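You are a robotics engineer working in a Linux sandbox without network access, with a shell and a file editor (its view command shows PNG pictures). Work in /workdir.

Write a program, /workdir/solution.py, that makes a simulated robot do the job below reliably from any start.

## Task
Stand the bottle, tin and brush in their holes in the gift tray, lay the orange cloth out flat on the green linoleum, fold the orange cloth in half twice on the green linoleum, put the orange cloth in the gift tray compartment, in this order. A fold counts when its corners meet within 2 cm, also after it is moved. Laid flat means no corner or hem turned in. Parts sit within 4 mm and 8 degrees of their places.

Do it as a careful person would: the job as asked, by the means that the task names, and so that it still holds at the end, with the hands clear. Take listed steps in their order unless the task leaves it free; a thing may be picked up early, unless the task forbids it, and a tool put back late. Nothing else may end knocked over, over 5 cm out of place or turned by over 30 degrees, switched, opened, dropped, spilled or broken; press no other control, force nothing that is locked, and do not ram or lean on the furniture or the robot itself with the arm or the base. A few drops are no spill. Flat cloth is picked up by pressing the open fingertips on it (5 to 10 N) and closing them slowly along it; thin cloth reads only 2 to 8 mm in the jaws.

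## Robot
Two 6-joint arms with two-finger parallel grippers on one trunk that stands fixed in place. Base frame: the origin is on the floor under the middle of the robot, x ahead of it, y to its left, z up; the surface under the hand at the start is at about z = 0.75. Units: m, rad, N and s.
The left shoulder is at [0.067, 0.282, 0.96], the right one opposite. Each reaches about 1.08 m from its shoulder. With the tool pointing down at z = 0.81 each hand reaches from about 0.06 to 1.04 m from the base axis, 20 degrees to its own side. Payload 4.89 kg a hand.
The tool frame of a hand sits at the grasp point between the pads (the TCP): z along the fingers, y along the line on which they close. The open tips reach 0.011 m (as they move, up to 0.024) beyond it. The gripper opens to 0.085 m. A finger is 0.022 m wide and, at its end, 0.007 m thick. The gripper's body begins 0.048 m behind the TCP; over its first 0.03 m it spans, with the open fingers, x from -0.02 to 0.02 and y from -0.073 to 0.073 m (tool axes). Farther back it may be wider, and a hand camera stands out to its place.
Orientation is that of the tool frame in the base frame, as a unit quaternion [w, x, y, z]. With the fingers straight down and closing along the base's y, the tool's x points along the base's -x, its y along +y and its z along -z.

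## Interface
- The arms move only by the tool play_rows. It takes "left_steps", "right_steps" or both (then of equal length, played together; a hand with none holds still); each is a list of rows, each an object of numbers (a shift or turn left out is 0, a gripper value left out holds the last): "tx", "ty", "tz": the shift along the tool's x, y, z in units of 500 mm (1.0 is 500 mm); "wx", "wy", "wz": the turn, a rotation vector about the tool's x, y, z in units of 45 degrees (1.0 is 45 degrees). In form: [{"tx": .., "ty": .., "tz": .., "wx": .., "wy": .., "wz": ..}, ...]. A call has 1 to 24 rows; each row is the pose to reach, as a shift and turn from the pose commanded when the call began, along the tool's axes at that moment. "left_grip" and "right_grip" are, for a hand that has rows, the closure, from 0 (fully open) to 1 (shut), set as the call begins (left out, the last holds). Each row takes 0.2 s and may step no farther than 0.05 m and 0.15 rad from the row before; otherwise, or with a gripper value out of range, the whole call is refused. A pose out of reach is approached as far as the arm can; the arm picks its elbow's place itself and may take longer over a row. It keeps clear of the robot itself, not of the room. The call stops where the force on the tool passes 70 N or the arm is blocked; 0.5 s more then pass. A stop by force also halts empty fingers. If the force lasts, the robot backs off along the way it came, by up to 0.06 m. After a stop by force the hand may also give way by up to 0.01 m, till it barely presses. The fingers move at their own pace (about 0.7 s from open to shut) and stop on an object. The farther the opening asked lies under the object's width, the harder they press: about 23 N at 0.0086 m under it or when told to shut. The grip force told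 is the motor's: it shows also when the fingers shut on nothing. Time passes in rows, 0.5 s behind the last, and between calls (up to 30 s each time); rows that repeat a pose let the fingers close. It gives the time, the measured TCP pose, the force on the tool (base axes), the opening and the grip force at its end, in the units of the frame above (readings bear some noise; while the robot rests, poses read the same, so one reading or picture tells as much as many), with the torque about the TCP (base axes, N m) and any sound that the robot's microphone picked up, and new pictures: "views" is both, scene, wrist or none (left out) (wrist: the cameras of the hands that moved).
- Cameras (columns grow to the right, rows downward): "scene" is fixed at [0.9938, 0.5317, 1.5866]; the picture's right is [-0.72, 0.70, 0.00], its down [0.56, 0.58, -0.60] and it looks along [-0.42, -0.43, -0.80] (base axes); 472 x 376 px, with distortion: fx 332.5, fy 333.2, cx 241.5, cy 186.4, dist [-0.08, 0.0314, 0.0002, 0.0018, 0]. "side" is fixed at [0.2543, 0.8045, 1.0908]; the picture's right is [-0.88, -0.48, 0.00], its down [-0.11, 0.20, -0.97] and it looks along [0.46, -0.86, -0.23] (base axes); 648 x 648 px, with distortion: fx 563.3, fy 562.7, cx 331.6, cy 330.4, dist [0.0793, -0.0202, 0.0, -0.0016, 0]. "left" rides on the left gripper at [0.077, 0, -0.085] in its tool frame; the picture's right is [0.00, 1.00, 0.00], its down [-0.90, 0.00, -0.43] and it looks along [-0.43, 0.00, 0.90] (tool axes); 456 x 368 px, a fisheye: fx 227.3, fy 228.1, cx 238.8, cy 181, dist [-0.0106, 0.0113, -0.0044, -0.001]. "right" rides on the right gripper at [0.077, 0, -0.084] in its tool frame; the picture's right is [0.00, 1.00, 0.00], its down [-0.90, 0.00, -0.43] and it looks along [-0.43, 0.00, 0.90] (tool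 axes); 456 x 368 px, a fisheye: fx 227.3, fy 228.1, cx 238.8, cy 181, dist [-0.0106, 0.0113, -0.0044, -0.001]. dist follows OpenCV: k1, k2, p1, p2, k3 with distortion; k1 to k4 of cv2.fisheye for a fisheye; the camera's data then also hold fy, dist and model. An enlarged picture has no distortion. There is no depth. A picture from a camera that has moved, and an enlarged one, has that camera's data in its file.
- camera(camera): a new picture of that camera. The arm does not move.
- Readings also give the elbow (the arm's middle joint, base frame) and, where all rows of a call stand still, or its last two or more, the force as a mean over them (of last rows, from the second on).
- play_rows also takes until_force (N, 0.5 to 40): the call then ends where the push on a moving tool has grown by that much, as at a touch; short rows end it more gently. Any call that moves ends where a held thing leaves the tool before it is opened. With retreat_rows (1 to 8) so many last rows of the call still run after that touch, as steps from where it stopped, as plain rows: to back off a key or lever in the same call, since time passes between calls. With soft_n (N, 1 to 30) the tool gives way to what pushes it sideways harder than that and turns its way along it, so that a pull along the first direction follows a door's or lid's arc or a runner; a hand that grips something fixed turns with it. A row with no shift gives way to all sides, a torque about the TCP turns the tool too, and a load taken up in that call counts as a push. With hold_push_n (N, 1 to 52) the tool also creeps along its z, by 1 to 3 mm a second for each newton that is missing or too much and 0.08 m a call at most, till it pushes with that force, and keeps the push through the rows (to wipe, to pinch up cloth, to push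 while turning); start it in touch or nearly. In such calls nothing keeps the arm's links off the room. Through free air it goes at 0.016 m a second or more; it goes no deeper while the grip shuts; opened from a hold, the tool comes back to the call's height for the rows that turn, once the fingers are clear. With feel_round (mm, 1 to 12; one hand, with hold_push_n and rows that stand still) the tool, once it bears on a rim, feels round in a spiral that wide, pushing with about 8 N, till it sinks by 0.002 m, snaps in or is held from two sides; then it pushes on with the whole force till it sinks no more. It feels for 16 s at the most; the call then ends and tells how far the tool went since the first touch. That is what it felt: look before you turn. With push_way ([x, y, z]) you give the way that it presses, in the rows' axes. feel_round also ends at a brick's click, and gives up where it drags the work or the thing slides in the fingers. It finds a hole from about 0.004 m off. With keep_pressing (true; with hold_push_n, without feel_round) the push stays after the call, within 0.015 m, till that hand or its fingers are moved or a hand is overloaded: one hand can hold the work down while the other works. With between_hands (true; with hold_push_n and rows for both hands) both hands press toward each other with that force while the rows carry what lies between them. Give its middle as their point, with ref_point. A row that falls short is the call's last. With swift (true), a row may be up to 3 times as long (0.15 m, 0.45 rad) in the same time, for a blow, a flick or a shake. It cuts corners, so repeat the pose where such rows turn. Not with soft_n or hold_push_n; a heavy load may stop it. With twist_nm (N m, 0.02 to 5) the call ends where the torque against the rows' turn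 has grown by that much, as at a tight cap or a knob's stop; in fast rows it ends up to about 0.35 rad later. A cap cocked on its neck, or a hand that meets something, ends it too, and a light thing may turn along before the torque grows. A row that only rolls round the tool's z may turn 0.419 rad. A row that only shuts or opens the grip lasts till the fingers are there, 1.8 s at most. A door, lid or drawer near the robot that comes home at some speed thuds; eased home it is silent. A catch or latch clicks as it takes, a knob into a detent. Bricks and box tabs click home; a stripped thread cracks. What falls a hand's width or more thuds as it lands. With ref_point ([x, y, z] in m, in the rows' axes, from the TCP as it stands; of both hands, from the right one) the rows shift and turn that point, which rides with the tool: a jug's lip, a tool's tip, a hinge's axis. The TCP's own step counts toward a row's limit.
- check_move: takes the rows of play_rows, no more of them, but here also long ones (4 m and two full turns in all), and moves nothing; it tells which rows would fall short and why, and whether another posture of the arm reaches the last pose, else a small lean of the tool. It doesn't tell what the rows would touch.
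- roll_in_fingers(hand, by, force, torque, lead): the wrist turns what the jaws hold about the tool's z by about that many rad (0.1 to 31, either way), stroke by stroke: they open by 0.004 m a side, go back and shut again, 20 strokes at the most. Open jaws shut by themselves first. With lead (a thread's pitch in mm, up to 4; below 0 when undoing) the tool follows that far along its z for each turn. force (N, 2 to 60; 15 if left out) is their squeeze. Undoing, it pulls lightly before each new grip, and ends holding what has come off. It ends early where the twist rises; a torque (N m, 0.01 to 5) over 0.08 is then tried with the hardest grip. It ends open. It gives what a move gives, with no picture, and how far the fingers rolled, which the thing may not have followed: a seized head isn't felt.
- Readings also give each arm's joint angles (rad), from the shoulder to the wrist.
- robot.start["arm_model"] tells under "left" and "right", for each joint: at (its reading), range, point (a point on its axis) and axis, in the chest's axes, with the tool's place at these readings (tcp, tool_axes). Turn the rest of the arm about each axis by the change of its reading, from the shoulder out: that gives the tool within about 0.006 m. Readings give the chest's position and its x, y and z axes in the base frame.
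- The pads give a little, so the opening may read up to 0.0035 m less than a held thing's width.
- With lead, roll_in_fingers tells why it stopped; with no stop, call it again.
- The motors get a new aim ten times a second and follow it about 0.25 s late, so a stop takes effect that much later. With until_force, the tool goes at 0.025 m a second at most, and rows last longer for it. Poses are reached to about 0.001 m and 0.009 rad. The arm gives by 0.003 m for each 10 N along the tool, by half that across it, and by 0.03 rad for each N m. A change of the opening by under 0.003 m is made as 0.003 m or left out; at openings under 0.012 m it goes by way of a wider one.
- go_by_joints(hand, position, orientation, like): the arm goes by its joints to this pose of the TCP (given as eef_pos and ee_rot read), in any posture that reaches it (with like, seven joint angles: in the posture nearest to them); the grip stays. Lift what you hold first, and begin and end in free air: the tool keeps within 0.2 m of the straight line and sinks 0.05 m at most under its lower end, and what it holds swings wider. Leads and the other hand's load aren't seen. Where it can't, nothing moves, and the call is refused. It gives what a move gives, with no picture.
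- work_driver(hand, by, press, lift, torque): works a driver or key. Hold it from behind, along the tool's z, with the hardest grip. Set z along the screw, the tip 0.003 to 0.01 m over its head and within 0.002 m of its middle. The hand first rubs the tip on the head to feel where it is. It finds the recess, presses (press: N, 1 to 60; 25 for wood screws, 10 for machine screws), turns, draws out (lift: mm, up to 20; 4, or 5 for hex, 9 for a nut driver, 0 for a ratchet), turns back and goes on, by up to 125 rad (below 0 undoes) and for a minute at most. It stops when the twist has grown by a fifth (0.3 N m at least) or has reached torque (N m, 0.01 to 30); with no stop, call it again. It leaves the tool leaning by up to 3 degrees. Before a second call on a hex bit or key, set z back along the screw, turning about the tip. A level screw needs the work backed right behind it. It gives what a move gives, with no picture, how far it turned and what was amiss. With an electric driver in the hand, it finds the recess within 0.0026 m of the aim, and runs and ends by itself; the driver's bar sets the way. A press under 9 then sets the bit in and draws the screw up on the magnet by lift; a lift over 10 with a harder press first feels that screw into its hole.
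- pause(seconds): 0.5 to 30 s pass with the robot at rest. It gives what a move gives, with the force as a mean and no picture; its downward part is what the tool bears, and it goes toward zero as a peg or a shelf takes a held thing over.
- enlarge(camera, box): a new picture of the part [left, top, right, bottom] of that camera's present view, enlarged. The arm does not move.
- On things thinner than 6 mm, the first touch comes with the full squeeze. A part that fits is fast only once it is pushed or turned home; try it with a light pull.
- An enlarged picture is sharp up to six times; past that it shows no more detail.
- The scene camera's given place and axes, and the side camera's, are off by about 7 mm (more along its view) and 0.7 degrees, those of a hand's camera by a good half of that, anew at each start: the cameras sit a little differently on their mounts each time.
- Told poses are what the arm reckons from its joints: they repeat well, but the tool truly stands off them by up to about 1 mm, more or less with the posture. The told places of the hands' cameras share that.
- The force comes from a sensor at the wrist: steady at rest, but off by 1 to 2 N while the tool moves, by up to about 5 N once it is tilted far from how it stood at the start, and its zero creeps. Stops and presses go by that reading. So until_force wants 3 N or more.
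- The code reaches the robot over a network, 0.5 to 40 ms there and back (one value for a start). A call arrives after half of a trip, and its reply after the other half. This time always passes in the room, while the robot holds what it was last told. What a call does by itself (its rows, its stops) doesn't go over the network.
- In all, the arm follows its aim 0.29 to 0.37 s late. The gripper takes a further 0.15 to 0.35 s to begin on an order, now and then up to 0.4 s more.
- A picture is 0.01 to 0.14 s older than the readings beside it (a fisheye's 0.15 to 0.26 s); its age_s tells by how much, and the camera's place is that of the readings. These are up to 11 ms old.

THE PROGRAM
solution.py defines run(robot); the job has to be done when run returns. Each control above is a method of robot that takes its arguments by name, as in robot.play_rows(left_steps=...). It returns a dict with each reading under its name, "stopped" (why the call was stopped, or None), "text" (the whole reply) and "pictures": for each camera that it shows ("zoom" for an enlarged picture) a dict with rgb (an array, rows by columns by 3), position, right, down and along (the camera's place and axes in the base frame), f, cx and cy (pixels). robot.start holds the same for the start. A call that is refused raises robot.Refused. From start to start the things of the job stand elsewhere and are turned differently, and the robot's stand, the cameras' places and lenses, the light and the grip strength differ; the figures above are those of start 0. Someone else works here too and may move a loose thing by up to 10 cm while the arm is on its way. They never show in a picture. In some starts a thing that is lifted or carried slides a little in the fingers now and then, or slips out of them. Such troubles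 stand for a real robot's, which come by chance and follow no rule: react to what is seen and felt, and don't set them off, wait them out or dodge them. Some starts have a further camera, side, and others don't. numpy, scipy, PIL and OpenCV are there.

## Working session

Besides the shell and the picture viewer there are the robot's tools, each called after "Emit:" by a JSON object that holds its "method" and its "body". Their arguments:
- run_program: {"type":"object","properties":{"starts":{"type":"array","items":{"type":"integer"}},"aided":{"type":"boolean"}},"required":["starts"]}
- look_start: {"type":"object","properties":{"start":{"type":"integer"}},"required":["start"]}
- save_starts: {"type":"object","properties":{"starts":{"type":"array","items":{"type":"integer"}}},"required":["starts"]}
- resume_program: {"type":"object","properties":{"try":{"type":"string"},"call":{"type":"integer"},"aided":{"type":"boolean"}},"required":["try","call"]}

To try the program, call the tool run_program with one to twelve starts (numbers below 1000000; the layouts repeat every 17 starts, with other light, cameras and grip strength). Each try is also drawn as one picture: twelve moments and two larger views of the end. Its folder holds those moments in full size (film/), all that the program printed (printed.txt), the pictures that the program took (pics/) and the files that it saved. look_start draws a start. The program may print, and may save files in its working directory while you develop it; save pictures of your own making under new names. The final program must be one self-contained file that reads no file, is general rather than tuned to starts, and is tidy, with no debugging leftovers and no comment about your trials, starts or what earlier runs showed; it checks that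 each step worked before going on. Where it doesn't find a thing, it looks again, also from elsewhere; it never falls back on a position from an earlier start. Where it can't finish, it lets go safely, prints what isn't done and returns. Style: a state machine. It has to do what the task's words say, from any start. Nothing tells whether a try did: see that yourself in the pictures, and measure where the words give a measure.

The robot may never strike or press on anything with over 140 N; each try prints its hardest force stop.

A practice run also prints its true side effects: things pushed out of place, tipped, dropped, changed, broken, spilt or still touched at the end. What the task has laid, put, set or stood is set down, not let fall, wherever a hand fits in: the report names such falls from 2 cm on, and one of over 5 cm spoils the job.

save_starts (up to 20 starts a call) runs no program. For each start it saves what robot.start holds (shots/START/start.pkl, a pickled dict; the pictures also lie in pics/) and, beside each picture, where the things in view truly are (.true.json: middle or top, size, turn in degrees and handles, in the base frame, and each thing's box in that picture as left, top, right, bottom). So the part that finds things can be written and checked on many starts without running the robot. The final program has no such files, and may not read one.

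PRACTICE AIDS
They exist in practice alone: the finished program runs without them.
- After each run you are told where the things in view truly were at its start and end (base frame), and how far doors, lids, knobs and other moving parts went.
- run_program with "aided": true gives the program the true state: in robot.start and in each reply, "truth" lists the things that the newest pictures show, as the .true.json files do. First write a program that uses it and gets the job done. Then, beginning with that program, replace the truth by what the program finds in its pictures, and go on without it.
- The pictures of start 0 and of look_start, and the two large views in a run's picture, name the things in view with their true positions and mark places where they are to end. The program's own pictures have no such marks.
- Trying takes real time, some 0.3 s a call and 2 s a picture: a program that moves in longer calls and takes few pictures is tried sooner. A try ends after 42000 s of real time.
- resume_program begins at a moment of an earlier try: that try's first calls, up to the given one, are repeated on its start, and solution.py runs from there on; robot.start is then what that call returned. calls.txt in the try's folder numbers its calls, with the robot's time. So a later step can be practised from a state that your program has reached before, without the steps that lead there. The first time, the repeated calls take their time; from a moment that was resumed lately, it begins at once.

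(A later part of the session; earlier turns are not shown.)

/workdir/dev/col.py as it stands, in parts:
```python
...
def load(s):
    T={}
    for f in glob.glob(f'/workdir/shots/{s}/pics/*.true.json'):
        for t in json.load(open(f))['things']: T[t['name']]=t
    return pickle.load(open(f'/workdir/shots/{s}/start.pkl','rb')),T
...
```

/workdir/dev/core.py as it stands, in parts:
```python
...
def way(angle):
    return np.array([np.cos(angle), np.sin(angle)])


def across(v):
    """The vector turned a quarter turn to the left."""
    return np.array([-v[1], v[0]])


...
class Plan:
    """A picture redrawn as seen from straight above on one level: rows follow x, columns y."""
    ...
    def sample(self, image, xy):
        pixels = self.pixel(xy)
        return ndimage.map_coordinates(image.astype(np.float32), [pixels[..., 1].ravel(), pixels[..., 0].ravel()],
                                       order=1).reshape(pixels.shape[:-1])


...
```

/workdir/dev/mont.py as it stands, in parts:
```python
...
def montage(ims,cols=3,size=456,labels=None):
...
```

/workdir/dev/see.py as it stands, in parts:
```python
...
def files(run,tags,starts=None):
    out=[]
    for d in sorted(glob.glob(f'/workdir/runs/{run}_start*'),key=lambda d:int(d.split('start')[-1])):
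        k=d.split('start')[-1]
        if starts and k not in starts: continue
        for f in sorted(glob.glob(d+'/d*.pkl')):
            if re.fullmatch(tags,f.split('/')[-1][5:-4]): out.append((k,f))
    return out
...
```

```bash
cd /workdir/dev; cat b1.py; cat see.py mont.py col.py
```

```text
class Exp:
    def __init__(s,robot):
        s.A=A=Arms(robot); s.k=layout(robot.start); s.mount={}
        for h in HANDS:
            p=robot.start['pictures'][h]; R=A.rot(h)
            s.mount[h]=dict(p,position=R.T@(p['position']-A.pos(h)),**{a:R.T@p[a] for a in('right','down','along')})
        s.cast={}
    def cam(s,h):
        m=s.mount[h]; R=s.A.rot(h)
        return dict(m,position=s.A.pos(h)+R@m['position'],**{a:R@m[a] for a in('right','down','along')})
    def zoom(s,h,c,half,tag,z=0.752):
        half=np.broadcast_to(half,2)
        g=np.array([[c[0]+i*half[0],c[1]+j*half[1],z] for i in(-1,0,1) for j in(-1,0,1)])
        u=project(s.cam(h),g); lo=np.maximum(u.min(0),[40,0]); hi=np.minimum(u.max(0),[430,300])
        r=s.A.call('enlarge',camera=h,box=[int(lo[0]),int(lo[1]),int(hi[0]),int(hi[1])])
        pic=r['pictures']['zoom']; t=thing(r,'orange cloth')
        keep(tag,pic=pic,truth=r.get('truth'),c=np.array(c),half=half,hand=h,pos=s.A.pos(h),rot=s.A.rot(h))
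        return pic,t
    def look(s,h,c,half,tag):
        pic,t=s.zoom(h,c,half,tag); P=Plan(pic,c,half,0.752); m=cloth_mask(P,-0.02); L=outline(P,m)
        s.oc=np.array(t['own_corners']); s.t=t
        log(tag,s.A.last['time'],s.oc.tolist(),t['lies_open'],t['top_z'],'area',m.sum()/1e6)
        return P,m,L,find_corners(L)
    def view(s,h,c,z=1.05):
        p=at(c,z); R=tool(); b=s.A.links[h]['base']
        while s.A.spare_reach(h,p,R)<0.015: p[:2]-=0.01*unit((p-b)[:2])
        return p,R
    def corner(s,C,i,default):
        xy=s.oc[i,:2]
        near=[c for c in C if norm(c['xy']-xy)<0.014 and 1.0<c['angle']<2.1]
        if near: return dict(min(near,key=lambda c:norm(c['xy']-xy)),xy=xy,seen=True)
        d=unit(default); return dict(xy=xy,inward=d,hems=(unit(d-across(d)),unit(d+across(d))),seen=False)
    def pinch(s,jobs,tag,w,shift=True,fast=False,f=7):
        """jobs: hand -> (inner finger xy, inward, sign)"""
        A=s.A; hs=list(jobs); P={};R={}
        for h,(q,d,sg) in jobs.items():
            yaw=wrap(heading(d*sg)-np.pi/2); c=q-d*w/2
            for pitch in (0,0.1,0.2,0.3,0.4,0.5):
                opts=[tool(yaw,pitch*e) for e in(1,-1)]
                pos=[at(c,0.751+0.011*np.sin(pitch))-r[:,2]*tip_reach(w) for r in opts]
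                sp=[A.spare_reach(h,p+UP*0.05,r) for p,r in zip(pos,opts)]; i=int(np.argmax(sp))
                if sp[i]>0.008: break
            P[h],R[h]=pos[i],opts[i]; log('  plan',h,c,'yaw',yaw,'pitch',pitch,sp[i])
        A.go({h:(P[h]+UP*0.08,R[h]) for h in hs},opening=w)
        A.go({h:(P[h]+UP*0.02,R[h]) for h in hs},dict(step=0.009,**{h:(P[h]+UP*0.003,R[h]) for h in hs}))
        A.grip(hs,w,2,hold_push_n=f); log('  press',A.last['time'],[(A.tips(h),A.force(h)) for h in hs],A.last.get('stopped'))
        ws=[0] if fast else list(np.linspace(w,0,4)[1:]); now=w
        for ww in ws:
            n=3 if fast else 1
            a={h+'_steps':A._rows(h,[(A.pos(h)+at(jobs[h][1],0)*(now-ww)/2*shift*min(k+1,n)/n,A.rot(h)) for k in range(n+1)]) for h in hs}
            A.call('play_rows',**a,**A._grips(hs,ww),hold_push_n=f); now=ww
            log('  close',A.last['time'],[(A.tips(h),A.force(h),A.opening(h),A.last[h+'_grasp_force']) for h in hs],A.last.get('stopped'))
        A.go({h:(A.pos(h)+UP*0.012,None) for h in hs},opening=0)
        ok={h:A.opening(h)>0.0005 for h in hs}
        log(tag,'pinched',[(A.opening(h),A.last[h+'_grasp_force']) for h in hs]); s.res.append('%s:%s'%(tag,','.join('%.1f'%(A.opening(h)*1000) for h in hs)))
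        return ok
    def corner_job(s,c,h,mode,a,toward=None):
        if mode=='diag': d=c['inward']; q=c['xy']+d*a
        else:
            i=int(np.argmax([u@toward for u in c['hems']])); d=c['hems'][i]; q=c['xy']+d*a+c['hems'][1-i]*0.016
        return q,d,(-1 if h=='left' else 1)
    def side(s,tag):
        try:
            r=s.A.call('camera',camera='side'); t=thing(r,'orange cloth'); keep(tag,pic=r['pictures']['side'],truth=r.get('truth'))
            if t: log(tag,t['own_corners'])
        except Exception as e: log(e)
    def stretch(s,tag,far=0.03):
        A=s.A; d0=norm(A.pos('left')-A.pos('right')); u=unit(A.pos('left')-A.pos('right'))
        r=A.go(dict(left=(A.pos('left')+u*far,None),step=0.003),until_force=3)
        log(tag,'stretch',d0,norm(A.pos('left')-A.pos('right')),A.force('left'),A.force('right'),A.opening('left'),A.opening('right'),bool(r.get('stopped')))
    def pair(s,mid,z,d,Rs,back=0.0):
        return {h:(at([mid[0],mid[1]+sg*d/2],z)-Rs[h][:,2]*0.0245,Rs[h]) for h,sg in(('left',1),('right',-1))}
    def run(s):
        A=s.A; k=s.k; st=A.robot.start; s.res=[]
        lino=np.array(thing(st,'green linoleum')['top']); xl,yl=lino[:2]
        tray=np.array(thing(st,'oak gift tray')['centre']); c=np.array(thing(st,'orange cloth')['centre'])
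        mode=('diag','hem')[k%2]; a=(0.045,0.04)[k%2]; w=a+(0.012,-0.004,0.025)[k%3]; fast=k%4==3
        log(mode,a,w,fast)
        park=(np.array([0.55,yl-0.25,1.05]),tool())
        # calibration views and the heap
        for yaw,z in((1.0,1.0),(-1.0,1.08),(0,1.06)):
            pr=np.array([0.70,yl-0.30,max(z,1.04)]); pl=np.array([c[0]+0.01,c[1],z-0.04])
            A.go(dict(left=(pl,tool(yaw)),right=(pr,tool(yaw))))
            s.zoom('right',pr,0.2,'calR'); s.zoom('left',c,0.15,'calL')
        s.zoom('right',tray,0.19,'tray')
        for tries in range(3):
            P,m,L,C=s.look('left',c,0.17,'heap')
            cn=s.corner(C,2,[0.7,-0.7])
            if s.pinch({'left':s.corner_job(cn,'left',mode,a,[0,-1])},'C2',w+0.012*tries,fast=fast and not tries)['left']: break
            A.go(dict(left=s.view('left',c,1.0)),opening=0.085)
        else: return
        anchor=2; RL=tool(0 if mode=='diag' else -0.3); x0=xl-0.06
        for rnd in range(3):
            p=A.pos('left')
            A.go(dict(left=(at([p[0]-0.03,p[1]-0.03],1.0),None),right=park),dict(left=(at([x0,yl],1.15),RL)),step=0.04)
            s.side('hang')
            A.go(dict(left=(at([x0,yl+0.12],1.07),RL)),dict(left=(at([x0,yl+0.39],0.80),RL),right=s.view('right',[x0,yl+0.1])),step=0.035)
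            P,m,L,C=s.look('right',[x0,yl+0.18],(0.16,0.24),'kite'); s.zoom('right',[x0,yl+0.08],0.11,'tip')
            i0=int(np.argmax(np.linalg.norm(L-A.pos('left')[:2],axis=1))); best=None
            for sense in(1,-1):
                i=(i0+sense*85)%len(L); seg=L[(i+np.arange(-14,15))%len(L)]; d=across(fit_line(seg)[1])
                sc=abs(across(unit(L[i0]-A.pos('left')[:2]))@(L[i]-L[i0]))
                if best is None or sc>best[0]: best=(sc,L[i],d)
            _,e,d=best
            if not s.pinch({'right':(e+d*0.033,d,1)},'P',0.033+max(w-a,0.008)+0.01*rnd)['right']:
                A.go(dict(right=(A.pos('right')+UP*0.1,None)),opening=0.085); continue
            pl,pr=A.tips('left'),A.tips('right'); d=norm(pl-pr); turn=np.pi/2-heading(pl-pr)
            Rs={h:spin(UP*turn)@A.rot(h) for h in HANDS}; ym=yl+0.14
            A.go(s.pair([0.58,ym],1.02,d-0.01,Rs),step=0.035); s.stretch('P',0.05); s.side('two')
            d=norm(A.tips('left')-A.tips('right'))-0.006
            A.go(s.pair([0.66,ym],0.90,d,Rs),s.pair([xl+0.05,ym],0.775,d,Rs),step=0.03)
            A.grip(['right'],0.04,2)
            A.go(dict(right=(A.pos('right')+UP*0.06,None)),dict(right=s.view('right',[xl-0.05,yl+0.08])))
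            A.grip(['right'],0.085,2)
            P,m,L,C=s.look('right',[xl-0.04,yl+0.13],(0.19,0.22),'wedge')
            opts=[s.corner(C,i,[1,0]) for i in(1,3)]; opts=[o for o in opts if o['seen']]
            if not opts: s.res.append('noadj'); continue
            cn=min(opts,key=lambda o:o['xy'][0])
            u=unit(A.tips('left')[:2]-cn['xy'])
            if not s.pinch({'right':s.corner_job(cn,'right',mode,a,u)},'C3',w+0.01*rnd,fast=fast and not rnd)['right']:
                A.go(dict(right=(A.pos('right')+UP*0.1,None)),opening=0.085); continue
            break
        else: return
        for rnd in range(3):
            pl,pr=A.tips('left'),A.tips('right'); d=norm(pl-pr); ym=yl+0.075
            Rs={'left':tool(0.785 if mode=='diag' else 0),'right':tool(-0.785 if mode=='diag' else 0)}
            Rs={h:leaned(Rs[h],[1,0],0.5) for h in HANDS}
            mid=(pl+pr)/2; u=unit(pl-pr)
            A.go({h:(A.pos(h)+UP*0.1,None) for h in HANDS},s.pair([xl+0.11,ym],1.03,d-0.012,Rs),step=0.035); s.stretch('flat',0.035); s.side('curtain')
            d=norm(A.tips('left')-A.tips('right'))-0.005
            A.go(s.pair([xl+0.06,ym],0.955,d,Rs),s.pair([xl-0.09,ym],0.80,d,Rs),s.pair([xl-0.135,ym],0.765,d,Rs),step=0.03)
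            A.grip(HANDS,0.035,2)
            A.go({h:(A.pos(h)-A.rot(h)[:,2]*0.05+UP*0.02,None) for h in HANDS},dict(left=s.view('left',[xl-0.03,ym]),right=(np.array([0.6,yl-0.25,1.0]),tool())))
            A.grip(HANDS,0.085,2)
            P,m,L,C=s.look('left',[xl-0.04,ym],0.18,'flat'); s.res.append('open%.2f'%s.t['lies_open'])
            ctr=s.oc[:,:2].mean(0); sides=np.linalg.norm(s.oc-np.roll(s.oc,1,0),axis=1); log(sides)
            if sides.min()>0.22 and s.t['lies_open']>0.85: break
            cs=[s.corner(C,i,ctr-s.oc[i,:2]) for i in range(4)]
            prs=[(i,(i+1)%4) for i in range(4) if cs[i]['seen'] and cs[(i+1)%4]['seen'] and norm(cs[i]['xy']-cs[(i+1)%4]['xy'])>0.2]
            if not prs: return
            i,j=max(prs,key=lambda p:abs(s.oc[p[0],1]-s.oc[p[1],1])); 
            if s.oc[i,1]<s.oc[j,1]: i,j=j,i
            u=unit(cs[j]['xy']-cs[i]['xy'])
            ok=s.pinch({'left':s.corner_job(cs[i],'left',mode,a,u),'right':s.corner_job(cs[j],'right',mode,a,-u)},'re',w)
            if not all(ok.values()): return
        else: return
        # first fold
        order=np.argsort(s.oc[:,0]); near=sorted(order[:2],key=lambda i:-s.oc[i,1]); far=sorted(order[2:],key=lambda i:-s.oc[i,1])
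        fm=('diag','perp','hem')[(k//2)%3]; tilt=(0.8,0.4)[(k//6)%2]; log('fold',fm,tilt); s.res.append('%s/%.1f'%(fm,tilt))
        ex=unit(s.oc[near,:2].mean(0)-s.oc[far,:2].mean(0)); ey=unit(s.oc[far[1],:2]-s.oc[far[0],:2]); jobs={}
        for h,i,sg in(('left',0,1),('right',1,-1)):
            cn=dict(xy=s.oc[far[i],:2],inward=unit(ex+sg*ey),hems=(ex,sg*ey))
            jobs[h]=s.corner_job(cn,h,'diag' if fm=='diag' else 'hem',0.045 if fm=='diag' else 0.036,ex if fm=='perp' else sg*ey)
        ww=(0.045 if fm=='diag' else 0.036)+(w-a)
        ok=s.pinch(jobs,'F1',ww)
        if not all(ok.values()): return
        s.fold({h:(jobs[h][0],s.oc[far[i],:2],s.oc[near[i],:2]) for h,i in(('left',0),('right',1))},ex,tilt,'f1')
        A.go(dict(left=s.view('left',[xl-0.08,ym],1.0),right=(np.array([0.6,yl-0.25,1.0]),tool())),opening=0.085)
        P,m,L,C=s.look('left',[xl-0.08,ym],0.17,'fold1')
        s.res.append('err %s'%[(s.oc[far[i]]-s.oc[near[i]]).round(3).tolist() for i in(0,1)])
        # second fold
        rect=cv2.minAreaRect((L*1000).astype(np.float32)); B=cv2.boxPoints(rect)/1000; B=B[np.argsort(B[:,1])]
        e0,e1=B[:2].mean(0),B[2:].mean(0); u=unit(e1-e0); off=-abs(across(u))*np.array([1,0])*(0,0.02)[k%2]
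        q=e0+off+u*0.04
        if not s.pinch({'left':(q,u,1)},'F2',0.04+max(w-a,0.008))['left']: return
        s.fold({'left':(q,e0+off,e1+off)},u,tilt,'f2')
        A.go(dict(left=s.view('left',[xl-0.1,ym+0.06],0.97)),opening=0.085)
        P,m,L,C=s.look('left',[xl-0.1,ym+0.05],0.13,'fold2')
        s.res.append('spread %.3f'%max(norm(p-q) for p in s.oc for q in s.oc))
        # carry
        B=cv2.boxPoints(cv2.minAreaRect((L*1000).astype(np.float32)))/1000; ctr=B.mean(0); stack=s.oc[:,:2].mean(0)
        cm=('mid','spine','corner','middiag')[k%4]; s.res.append(cm)
        if cm=='mid': job=(ctr+u*0.04,u,1); ww=0.08; shift=False
        elif cm=='middiag': d=unit(ctr-stack); job=(ctr+d*0.02,d,-1); ww=0.08; shift=False
        elif cm=='spine': job=(ctr-u*0.02,u,1); ww=0.06; shift=True
        else: d=unit(ctr-stack); job=(stack+d*0.055,d,-1); ww=0.075; shift=True
        A.go(dict(left=(np.array([0.55,yl+0.45,1.05]),tool()),right=s.view('right',ctr,0.95)))
        if not s.pinch({'right':job},'carry',ww,shift=shift)['right']: return
        comp=thing(st,'gift tray compartment'); goal=np.array(comp['top'][:2]); rel=A.tips('right')[:2]-ctr
        turn=wrap(np.radians(comp['yaw'])-heading(u),np.pi/2); R=spin(UP*turn)@A.rot('right'); rel=(spin(UP*turn)@at(rel,0))[:2]
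        g=goal+rel; drag=unit(rel)*(0.0 if cm=='mid' else 0.07)
        A.go(dict(right=(A.pos('right')+UP*0.15,None)),dict(right=(at(g-drag,0.90 if cm!='corner' else 0.93),R)),step=0.035); s.side('carried')
        A.go(dict(right=(at(g-drag*0.3,0.83),R)),dict(right=(at(g,0.79),R)),step=0.02)
        A.grip(['right'],0.05,3)
        A.go(dict(right=(A.pos('right')+UP*0.08,None)),dict(right=s.view('right',goal,1.0)))
        A.grip(['right'],0.085,2)
        P,m,L,C=s.look('right',goal,0.13,'done')
        s.res.append('spread %.3f'%max(norm(p-q) for p in s.oc for q in s.oc))
    def fold(s,jobs,ex,tilt,tag):
        A=s.A; stops=[]; R0={h:A.rot(h) for h in jobs}
        for t in np.linspace(0,1,13)[1:]:
            stop={}
            for h,(q,c0,c1) in jobs.items():
                r=q-c0; end=c1+r-2*(r@ex)*ex; span=norm(end-q)
                xy=q+(end-q)*(1-np.cos(np.pi*t))/2; z=0.762+0.006*t+0.36*span*np.sin(np.pi*t)
                R=leaned(R0[h],-ex,tilt*t); stop[h]=(at(xy,z)-R[:,2]*0.0245,R)
            stops.append(stop)
        A.go(*stops,step=0.03); s.side(tag+'held')
        A.grip(list(jobs),0.03,2)
        A.go({h:(A.pos(h)-A.rot(h)[:,2]*0.04+at(ex,0)*0.015+UP*0.01,None) for h in jobs},{h:(A.pos(h)-A.rot(h)[:,2]*0.05+UP*0.08,None) for h in jobs},step=0.02)
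def run(robot):
    E=Exp(robot)
    try: E.run()
    except Exception as e:
        import traceback; log(traceback.format_exc()); print(repr(e)[:200])
    print(' '.join(E.res))
import sys,glob,pickle,re
exec(open('/workdir/dev/core.py').read()+open('/workdir/dev/clothvis.py').read())
from mont import montage
def files(run,tags,starts=None):
    out=[]
    for d in sorted(glob.glob(f'/workdir/runs/{run}_start*'),key=lambda d:int(d.split('start')[-1])):
        k=d.split('start')[-1]
        if starts and k not in starts: continue
        for f in sorted(glob.glob(d+'/d*.pkl')):
            if re.fullmatch(tags,f.split('/')[-1][5:-4]): out.append((k,f))
    return out
def draw(f):
    d=pickle.load(open(f,'rb')); pic=d['pic']
    t=[x for x in d.get('truth') or [] if x['name']=='orange cloth']
    if 'c' in d:
        P=Plan(pic,d['c'],d['half'],0.752); im=P.rgb[:,:,::-1].copy(); px=P.pixel
    else:
        im=pic['rgb'][:,:,::-1].copy(); px=lambda p:project(pic,p)
        if t:
            u=px(np.array(t[0]['centre'])); r=int(0.2*pic['f']/norm(pic['position']-t[0]['centre'])); o=np.maximum(u.astype(int)-r,0)
            sub=im[o[1]:o[1]+2*r,o[0]:o[0]+2*r]
            if sub.size: im=sub.copy(); px=lambda p:project(pic,p)-o
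    if t:
        for i,k in enumerate(t[0]['own_corners']):
            u=tuple(px(np.array(k)).round().astype(int)); cv2.circle(im,u,2,(255,0,0),-1); cv2.putText(im,str(i),u,0,.45,(255,255,255))
    return im
if __name__=='__main__':
    F=files(sys.argv[1],sys.argv[2],sys.argv[5].split(',') if len(sys.argv)>5 else None)
    cv2.imwrite('/workdir/dev/m.png',montage([draw(f) for k,f in F],int(sys.argv[4]),int(sys.argv[3]),[k+':'+f.split('/')[-1][1:-4] for k,f in F]))
import sys,cv2,numpy as np
def montage(ims,cols=3,size=456,labels=None):
    out=[]
    for i,im in enumerate(ims):
        if isinstance(im,str): im=cv2.imread(im)
        s=size/max(im.shape[:2]); im=cv2.resize(im,None,fx=s,fy=s,interpolation=cv2.INTER_AREA if s<1 else cv2.INTER_CUBIC)
        if im.ndim==2: im=np.dstack([im]*3)
        if labels: cv2.putText(im,str(labels[i]),(3,14),0,0.45,(255,255,255),1)
        out.append(im)
    H=max(o.shape[0] for o in out); W=max(o.shape[1] for o in out)
    out=[np.pad(o,((0,H-o.shape[0]),(0,W-o.shape[1]),(0,0))) for o in out]
    while len(out)%cols: out.append(np.zeros_like(out[0]))
    return np.vstack([np.hstack(out[i:i+cols]) for i in range(0,len(out),cols)])
if __name__=='__main__':
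    cols=int(sys.argv[1]); size=int(sys.argv[2]); f=sys.argv[3:]
    cv2.imwrite('/workdir/dev/m.png',montage(f,cols,size,[x.split('/')[-1][:-4] for x in f]))
import pickle,json,glob,numpy as np,cv2
from base import *
np.set_printoptions(precision=2,suppress=True,linewidth=220)
def load(s):
    T={}
    for f in glob.glob(f'/workdir/shots/{s}/pics/*.true.json'):
        for t in json.load(open(f))['things']: T[t['name']]=t
    return pickle.load(open(f'/workdir/shots/{s}/start.pkl','rb')),T
if __name__=='__main__':
  for s in range(0,17,2):
    st,T=load(s)
    for c in('scene','left','right'):
        p=st['pictures'][c]; im=cv2.blur(p['rgb'].astype(np.float32),(3,3))+1; o=[]
        l=np.array(T['green linoleum']['top'])
        pts={'lino':l+[-0.1,0.05,0],'table':l+[-0.15,0.25 if c!='right' else -0.25,0],'cloth':T['orange cloth']['centre'],'tray':T['gift tray compartment']['top'],'brush':np.array(T['wax brush']['centre'])+[0,0,0.02],'tin':np.array(T['beeswax tin']['centre'])+[0,0,0.015]}
        for n,P in pts.items():
            u=project(p,P).round().astype(int)
            if 0<=u[0]<im.shape[1] and 0<=u[1]<im.shape[0]:
                r,g,b=im[u[1],u[0]]; o.append('%s %5.2f %5.2f %3d'%(n,np.log(r/g),np.log(g/b),g))
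            else: o.append(' '*(len(n)+16))
        print('%2d %5s'%(s,c),' | '.join(o))
```

View /workdir/start0/pics/000_scene.png

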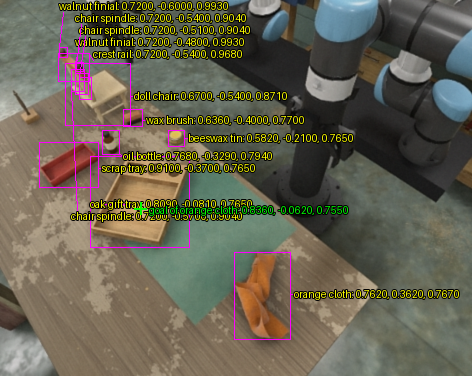

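```bash
cd /workdir; ls runs | head -50; ls runs/002_start0/pics; python3 - <<'E'
import json
for t in json.load(open('shots/0/pics/'+[f for f in __import__('os').listdir('shots/0/pics') if 'scene.true' in f][0]))['things']: print(t)
E
cat dev/fake.py dev/r1.py
```

```text
002_start0
003_start0
004_start10
004_start3
004_start5
004_start7
005_start7
006_start7
007_start0
007_start1
007_start10
007_start11
007_start2
007_start3
007_start4
007_start5
007_start6
007_start7
007_start8
007_start9
008_start4
000_left.json
000_left.png
000_right.json
000_right.png
000_scene.json
000_scene.png
000_side.json
000_side.png
001_left.json
001_left.png
001_right.json
001_right.png
001_scene.json
001_scene.png
002_zoom.json
002_zoom.png
003_zoom.json
003_zoom.png
004_right.json
004_right.png
005_zoom.json
005_zoom.png
006_right.json
006_right.png
007_zoom.json
007_zoom.png
008_right.json
008_right.png
010_zoom.json
010_zoom.png
011_zoom.json
011_zoom.png
012_zoom.json
012_zoom.png
013_zoom.json
013_zoom.png
{'name': 'oak gift tray', 'centre': [0.809, -0.081, 0.765], 'size': [0.206, 0.272, 0.03], 'yaw': -56.0, 'tilt': 0, 'foot_top_z': [0.75, 0.78], 'box': [90, 156, 189, 247]}
{'name': 'oil bottle', 'centre': [0.768, -0.329, 0.794], 'size': [0.035, 0.035, 0.089], 'yaw': 12.0, 'tilt': 0, 'foot_top_z': [0.75, 0.839], 'box': [102, 130, 119, 154]}
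{'name': 'beeswax tin', 'centre': [0.582, -0.21, 0.765], 'size': [0.05, 0.05, 0.03], 'yaw': -164.0, 'tilt': 0, 'foot_top_z': [0.75, 0.78], 'box': [168, 130, 184, 146]}
{'name': 'wax brush', 'centre': [0.636, -0.4, 0.77], 'size': [0.06, 0.028, 0.04], 'yaw': -16.0, 'tilt': 0, 'foot_top_z': [0.75, 0.79], 'box': [123, 109, 142, 126]}
{'name': 'orange cloth', 'centre': [0.762, 0.362, 0.767], 'corners': [[0.776, 0.478, 0.751], [0.663, 0.327, 0.769], [0.694, 0.284, 0.758], [0.84, 0.43, 0.761]], 'top_z': 0.817, 'own_corners': [[0.705, 0.289, 0.751], [0.757, 0.349, 0.751], [0.776, 0.478, 0.751], [0.785, 0.302, 0.76]], 'lies_open': 0.21, 'box': [234, 252, 290, 339]}
{'name': 'green linoleum', 'top': [0.74, 0.12, 0.75], 'size': [0.38, 0.38], 'yaw': -90.0}
{'name': 'gift tray compartment', 'top': [0.836, -0.062, 0.755], 'size': [0.19, 0.19], 'yaw': -56.0}
{'name': 'walnut finial', 'centre': [0.72, -0.48, 0.993], 'size': [0.021, 0.021, 0.023], 'yaw': -90.0, 'tilt': 0, 'foot_top_z': [0.981, 1.004], 'box': [75, 62, 83, 71]}
{'name': 'crest rail', 'centre': [0.72, -0.54, 0.968], 'size': [0.156, 0.02, 0.026], 'yaw': -90.0, 'tilt': 0, 'foot_top_z': [0.955, 0.981], 'box': [58, 53, 89, 81]}
{'name': 'chair spindle', 'centre': [0.72, -0.51, 0.904], 'size': [0.014, 0.014, 0.126], 'yaw': -90.0, 'tilt': 0, 'foot_top_z': [0.841, 0.966], 'box': [79, 77, 91, 99]}
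{'name': 'chair spindle', 'centre': [0.72, -0.54, 0.904], 'size': [0.014, 0.014, 0.126], 'yaw': -90.0, 'tilt': 0, 'foot_top_z': [0.841, 0.966], 'box': [75, 73, 88, 94]}
{'name': 'walnut finial', 'centre': [0.72, -0.6, 0.993], 'size': [0.021, 0.021, 0.023], 'yaw': -90.0, 'tilt': 0, 'foot_top_z': [0.981, 1.004], 'box': [59, 47, 67, 57]}
{'name': 'chair spindle', 'centre': [0.72, -0.57, 0.904], 'size': [0.014, 0.014, 0.126], 'yaw': -90.0, 'tilt': 0, 'foot_top_z': [0.841, 0.966], 'box': [71, 69, 84, 91]}
{'name': 'doll chair', 'centre': [0.67, -0.54, 0.871], 'size': [0.156, 0.14, 0.243], 'yaw': -90.0, 'tilt': 0, 'foot_top_z': [0.75, 0.993], 'box': [65, 63, 130, 125]}
{'name': 'scrap tray', 'centre': [0.91, -0.37, 0.765], 'size': [0.085, 0.165, 0.03], 'yaw': -90.0, 'tilt': 0, 'foot_top_z': [0.75, 0.78], 'box': [39, 142, 98, 187]}
"""a kinematic stand-in for the robot: catches slips of the pen before a real run"""
import numpy as np, pickle, json, glob, cv2
from scipy.spatial.transform import Rotation as Rot
class Fake:
    class Refused(Exception): pass
    def __init__(s,k):
        from col import load
        s.start,s.T=load(k); s.start['truth']=list(s.T.values()); s.s={a:b for a,b in s.start.items() if a not in('pictures','arm_model')}; s.n=0
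        s.cloth=None
    def R(s,h): w,x,y,z=s.s[h+'_ee_rot']; return Rot.from_quat([x,y,z,w]).as_matrix()
    def play_rows(s,**k):
        for h in('left','right'):
            if h+'_steps' not in k: continue
            rows=k[h+'_steps']; assert 1<=len(rows)<=24; R=s.R(h); p=np.array(s.s[h+'_eef_pos']); pt=np.zeros(3); pr=Rot.identity()
            for r in rows:
                t=np.array([r.get(a,0) for a in('tx','ty','tz')])*.5; w=Rot.from_rotvec(np.array([r.get(a,0) for a in('wx','wy','wz')])*np.pi/4)
                assert np.linalg.norm(t-pt)<=.05 and (pr.inv()*w).magnitude()<=.15; pt,pr=t,w
                if hasattr(s,'A') and s.A.spare_reach(h,p+R@t,R@w.as_matrix())<0: print('reach',h,p+R@t)
            s.s[h+'_eef_pos']=list(p+R@t); q=Rot.from_matrix(R@w.as_matrix()).as_quat(); s.s[h+'_ee_rot']=[q[3],*q[:3]]
            if h+'_grip' in k: s.s[h+'_width']=max(0.002,0.0853*(1-k[h+'_grip']))
        s.s['time']+=len(rows)*.2+.5
        return dict(s.s)
    def camera(s,camera): return dict(s.s,pictures={camera:s.start['pictures'][camera]})
    def enlarge(s,camera,box):
        l=np.array(s.T['green linoleum']['top']); c=l[:2]+[-0.04,0.07]
        oc=np.array([[*(c+np.array(d)*.125),.751] for d in((-1,-1),(1,-1),(1,1),(-1,1))]); s.T['orange cloth'].update(own_corners=oc.tolist(),lies_open=1.0)
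        im=np.zeros((456,456,3),np.uint8)+np.uint8([110,150,130]); im[128:328,128:328]=[200,120,50]
        pic=dict(position=np.array([*c,1.152]),right=np.array([0,1.,0]),down=np.array([1.,0,0]),along=np.array([0,0,-1.]),f=320.,cx=227.5,cy=227.5,rgb=im)
        return dict(s.s,pictures={'zoom':pic},truth=list(s.T.values()))
    def gap(s,h,tag):
        r=s.A.call('enlarge',camera=h,box=[179,170,299,270]); keep(tag,pic=r['pictures']['zoom'])
    def release(s,jobs,w,f):
        A=s.A; hs=list(jobs); now=0.003
        if f: A.grip(hs,None,2,hold_push_n=f)
        for ww in (w/2,w):
            a={h+'_steps':A._rows(h,[(A.pos(h)+at(jobs[h][1],0)*(now-ww)/2,A.rot(h))]*2) for h in hs}
            A.call('play_rows',**a,**A._grips(hs,ww),**(dict(hold_push_n=f) if f else {})); now=ww
    def run(s):
        A=s.A; s.res=[]
        P,m,L,C=s.look('left',[0.71,0.09],0.18,'flat')
        for aL,aR,f in((0.014,0.022,0),(0.018,0.030,4)):
            ctr=s.oc[:,:2].mean(0); jobs={}
            for h,i,a in(('left',3,aL),('right',0,aR)):
                jobs[h]=s.corner_job(s.corner(C,i,ctr-s.oc[i,:2]),h,'diag',a)
            s.pinch(jobs,'T',0.045)
            for h in HANDS: s.gap(h,'gap'+h)
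            p={h:A.pos(h) for h in HANDS}
            A.go({h:(p[h]+UP*0.06+[-0.03,0,0],None) for h in HANDS})
            for h in HANDS: s.gap(h,'gapup'+h)
            A.go({h:(p[h]-UP*0.009+[0.005,0,0],None) for h in HANDS},step=0.02)
            s.release(jobs,0.045,f)
            A.go({h:(A.pos(h)+UP*0.06,None) for h in HANDS})
            for h in HANDS: s.zoom(h,jobs[h][0],0.05,'after'+h)
            A.go(dict(left=s.view('left',[0.72,0.12]),right=(np.array([0.65,-0.2,1.0]),tool())),opening=0.085)
            P,m,L,C=s.look('left',[0.71,0.09],0.18,'flat')
def run(robot):
    robot.start.setdefault('pictures',{})
    import pickle as pk
    E=Exp(robot)
    try: E.run()
    except Exception as e:
        import traceback; print(traceback.format_exc())
    print(' '.join(E.res))
```

```bash
cd /workdir/dev; export PYTHONPATH=$PYTHONPATH:/workdir/dev:/workdir; P=../runs/002_start0/pics; python3 mont.py 3 456 $P/002_zoom.png $P/003_zoom.png $P/005_zoom.png $P/007_zoom.png $P/010_zoom.png $P/011_zoom.png $P/012_zoom.png $P/013_zoom.png $P/008_right.png
```

```text
(no output)
```

View /workdir/dev/m.png

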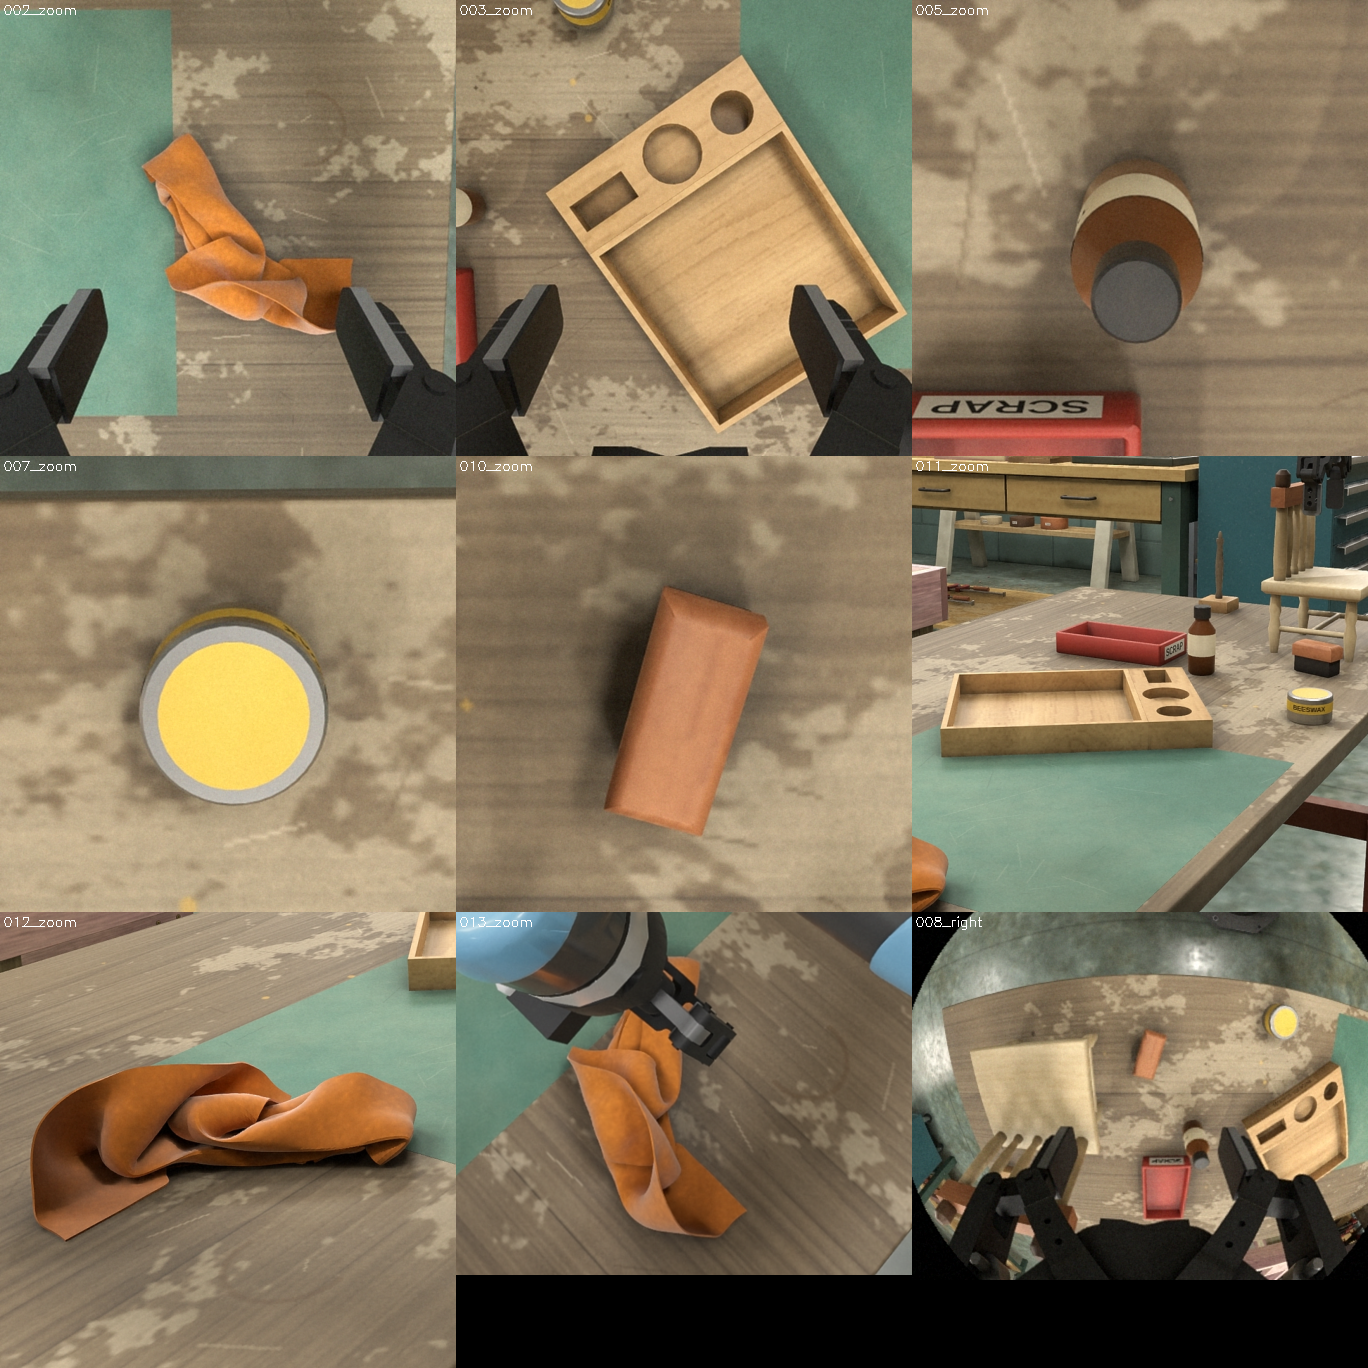

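```bash
cd /workdir/dev; export PYTHONPATH=$PYTHONPATH:/workdir/dev:/workdir; cat > t2.py <<'E'
from see import *
ims=[];lab=[]
for k,f in files('007','tray'):
    d=pickle.load(open(f,'rb')); pic=d['pic']
    T={t['name']:t for t in d['truth']}
    t=T['oak gift tray']; c=np.array(t['centre'][:2]); yaw=np.radians(t['yaw'])
    P=Plan(pic,c,0.2,0.78,0.0005)
    g=np.stack(np.meshgrid(np.arange(-0.12,0.12,0.0005),np.arange(-0.15,0.15,0.0005)),-1)
    xy=c+g[...,:1]*way(yaw)+g[...,1:]*across(way(yaw))
    im=np.dstack([P.sample(P.rgb[...,i],xy) for i in(2,1,0)]).astype(np.uint8)
    ims.append(im); lab.append(k)
    print(k,t['centre'],t['yaw'],[ (n,T[n]['centre'][:2],T[n]['yaw']) for n in ('oil bottle','beeswax tin','wax brush') if n in T])
cv2.imwrite('m.png',montage(ims,4,480,lab))
E
python3 t2.py
```

```text
0 [0.809, -0.081, 0.765] -56.0 [('oil bottle', [0.768, -0.329], 12.0), ('beeswax tin', [0.582, -0.21], -164.0), ('wax brush', [0.636, -0.4], -16.0)]
1 [0.767, -0.159, 0.765] -3.0 [('oil bottle', [0.589, -0.364], -98.0), ('beeswax tin', [0.754, -0.367], 166.0), ('wax brush', [0.61, -0.243], -64.0)]
2 [0.832, -0.234, 0.765] -84.0 [('oil bottle', [0.76, -0.416], -124.0), ('beeswax tin', [0.637, -0.14], -164.0), ('wax brush', [0.633, -0.312], 40.0)]
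3 [0.831, -0.155, 0.765] 76.0 [('oil bottle', [0.584, -0.274], -34.0), ('beeswax tin', [0.6, -0.101], -102.0), ('wax brush', [0.573, -0.195], 106.0)]
4 [0.875, -0.195, 0.765] -82.0 [('oil bottle', [0.646, -0.472], 147.0), ('beeswax tin', [0.652, -0.235], -131.0), ('wax brush', [0.773, -0.46], -114.0)]
5 [0.792, -0.07, 0.765] 11.0 [('oil bottle', [0.594, -0.118], 136.0), ('beeswax tin', [0.584, -0.269], 3.0), ('wax brush', [0.712, -0.302], -20.0)]
6 [0.881, -0.116, 0.765] -87.0 [('oil bottle', [0.622, -0.321], -168.0), ('beeswax tin', [0.667, -0.159], 9.0), ('wax brush', [0.598, -0.24], 80.0)]
7 [0.848, -0.09, 0.765] -27.0 [('oil bottle', [0.595, -0.316], -176.0), ('beeswax tin', [0.641, -0.081], -88.0), ('wax brush', [0.591, -0.161], 24.0)]
8 [0.888, -0.154, 0.765] -15.0 [('oil bottle', [0.643, -0.45], -145.0), ('beeswax tin', [0.671, -0.2], -76.0), ('wax brush', [0.644, -0.341], -110.0)]
9 [0.875, -0.2, 0.765] -110.0 [('oil bottle', [0.61, -0.365], -140.0), ('beeswax tin', [0.619, -0.485], 117.0), ('wax brush', [0.662, -0.21], 81.0)]
10 [0.928, -0.272, 0.765] 85.0 [('oil bottle', [0.668, -0.3], 21.0), ('beeswax tin', [0.588, -0.235], 117.0), ('wax brush', [0.592, -0.416], -65.0)]
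11 [0.821, -0.21, 0.765] 11.0 [('oil bottle', [0.614, -0.441], -101.0), ('beeswax tin', [0.581, -0.224], -125.0), ('wax brush', [0.648, -0.333], 178.0)]
```

View /workdir/dev/m.png

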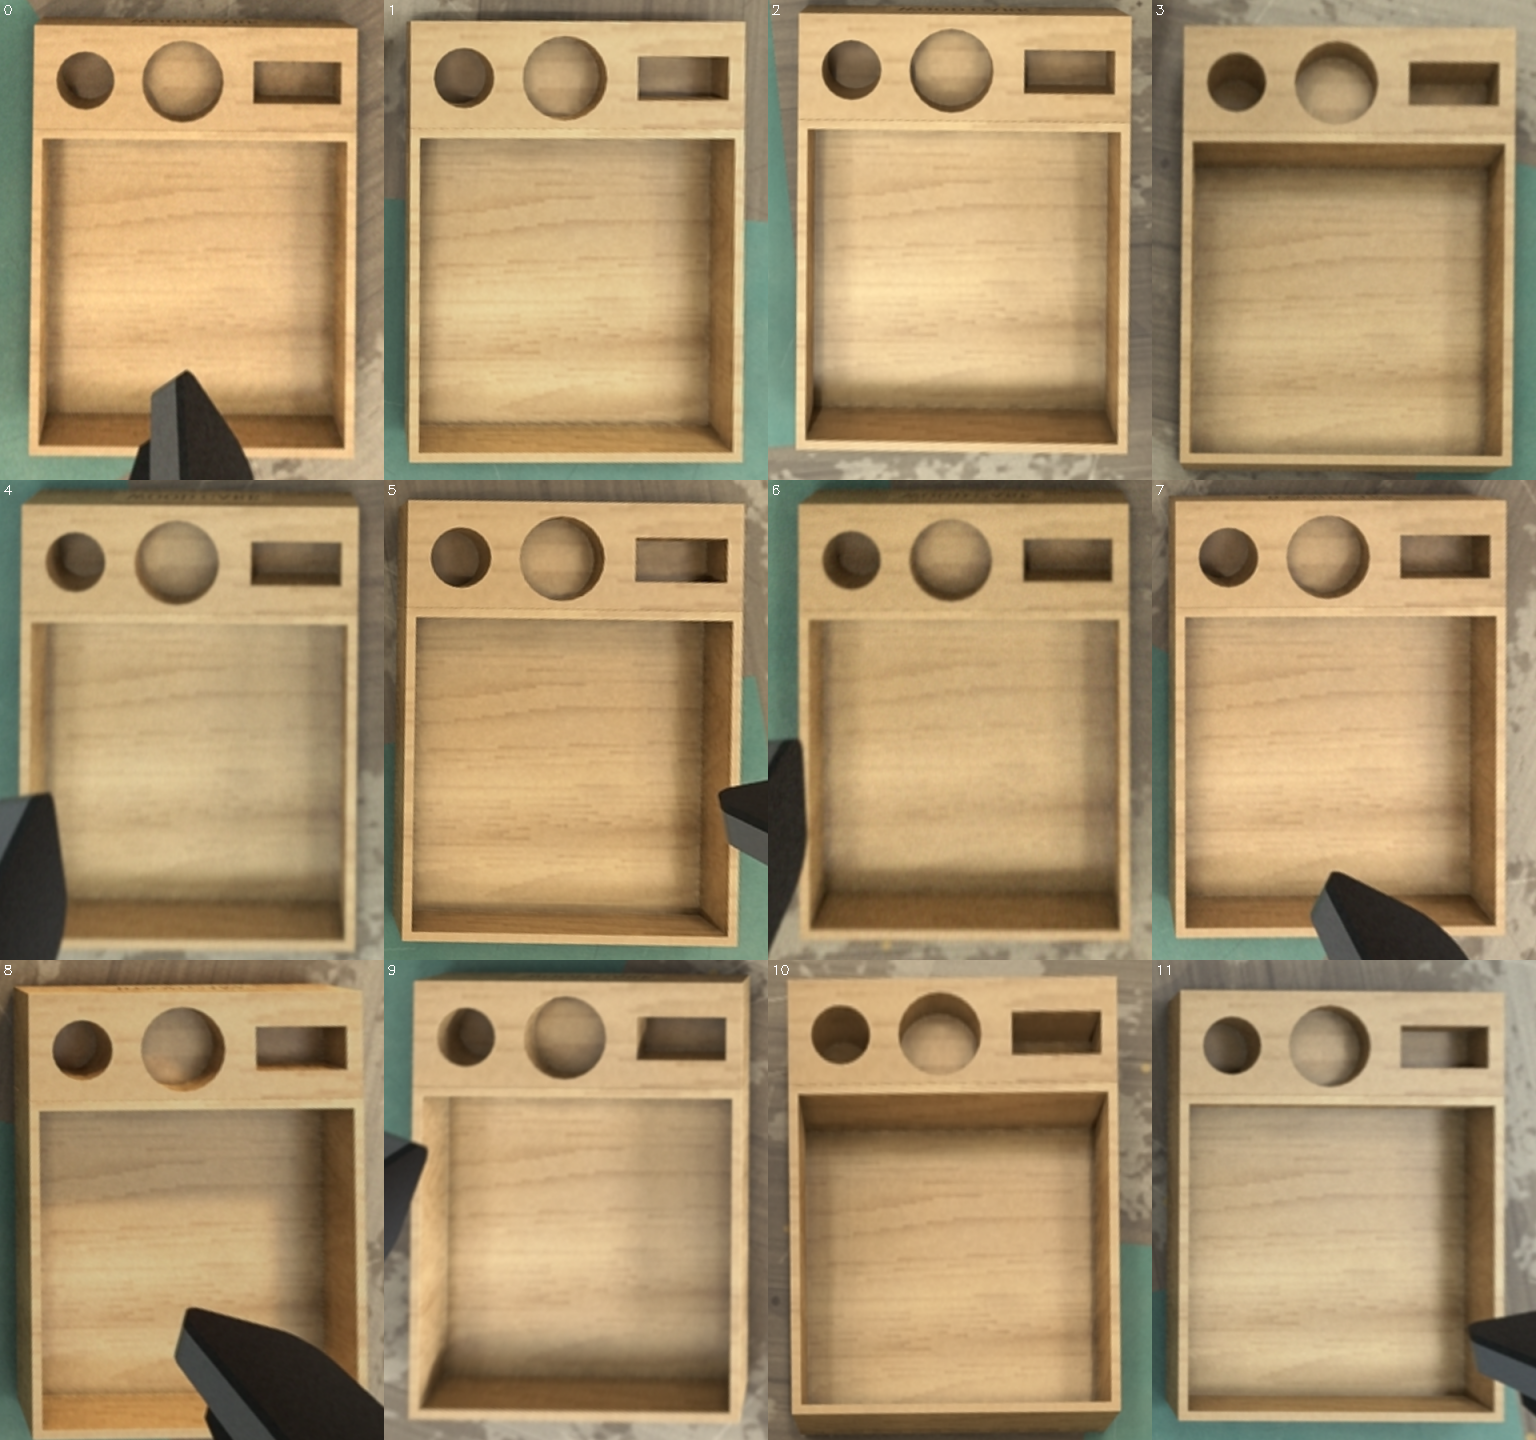

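```bash
cd /workdir/dev; export PYTHONPATH=$PYTHONPATH:/workdir/dev:/workdir; ls ../runs/008_start4/*.pkl | xargs -n1 basename | tr '\n' ' '; python3 see.py 008 '(gap|after).*' 300 4
```

```text
d001_flat.pkl d002_gapleft.pkl d003_gapright.pkl d004_gapupleft.pkl d005_gapupright.pkl d006_afterleft.pkl d007_afterright.pkl d008_flat.pkl d009_gapleft.pkl d010_gapright.pkl d011_gapupleft.pkl d012_gapupright.pkl d013_afterleft.pkl d014_afterright.pkl d015_flat.pkl 
```

View /workdir/dev/m.png

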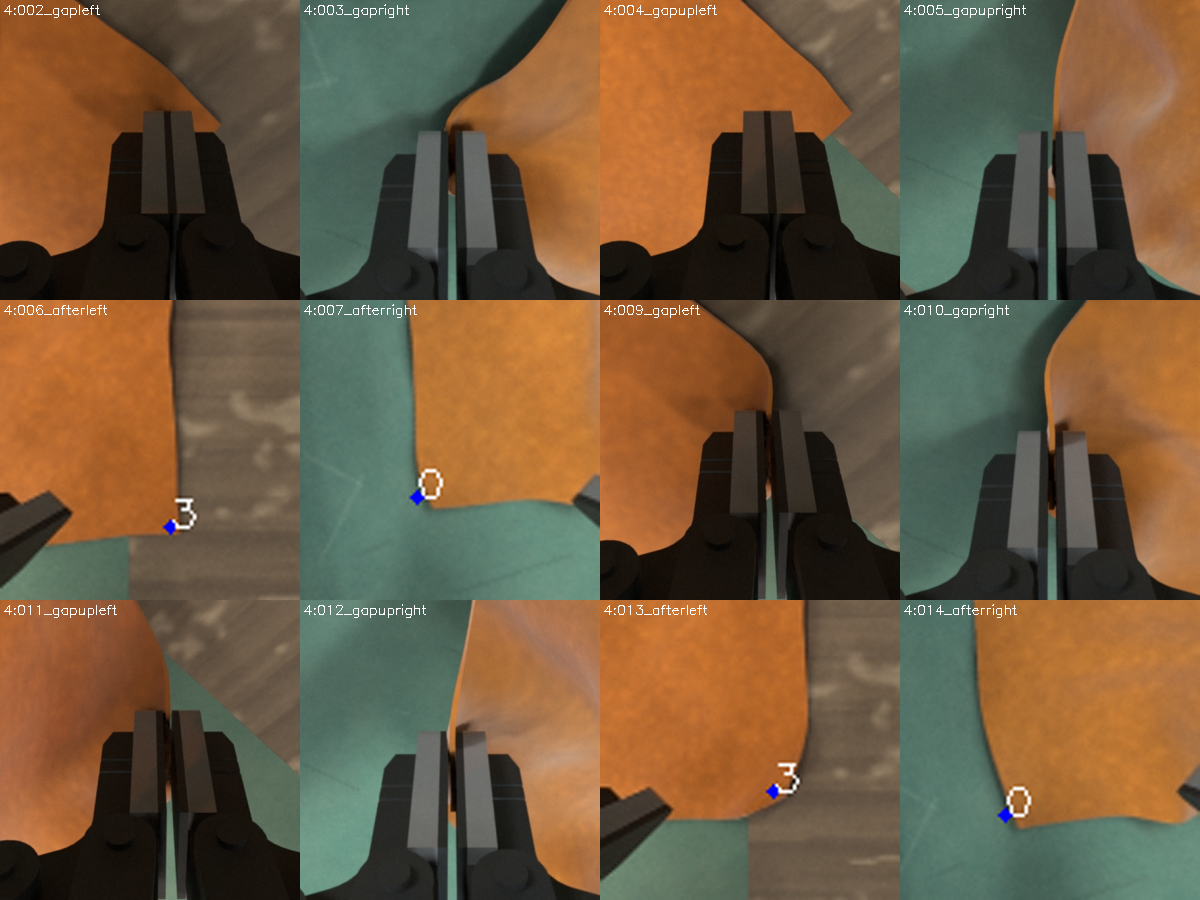

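```bash
cd /workdir/dev; export PYTHONPATH=$PYTHONPATH:/workdir/dev:/workdir; python3 see.py 007 'cal[RL]' 250 6 0,1,2,3,5,8; python3 -c "import cv2;print(cv2.__version__, hasattr(cv2,'SIFT_create'))"
```

```text
4.12.0 True
```

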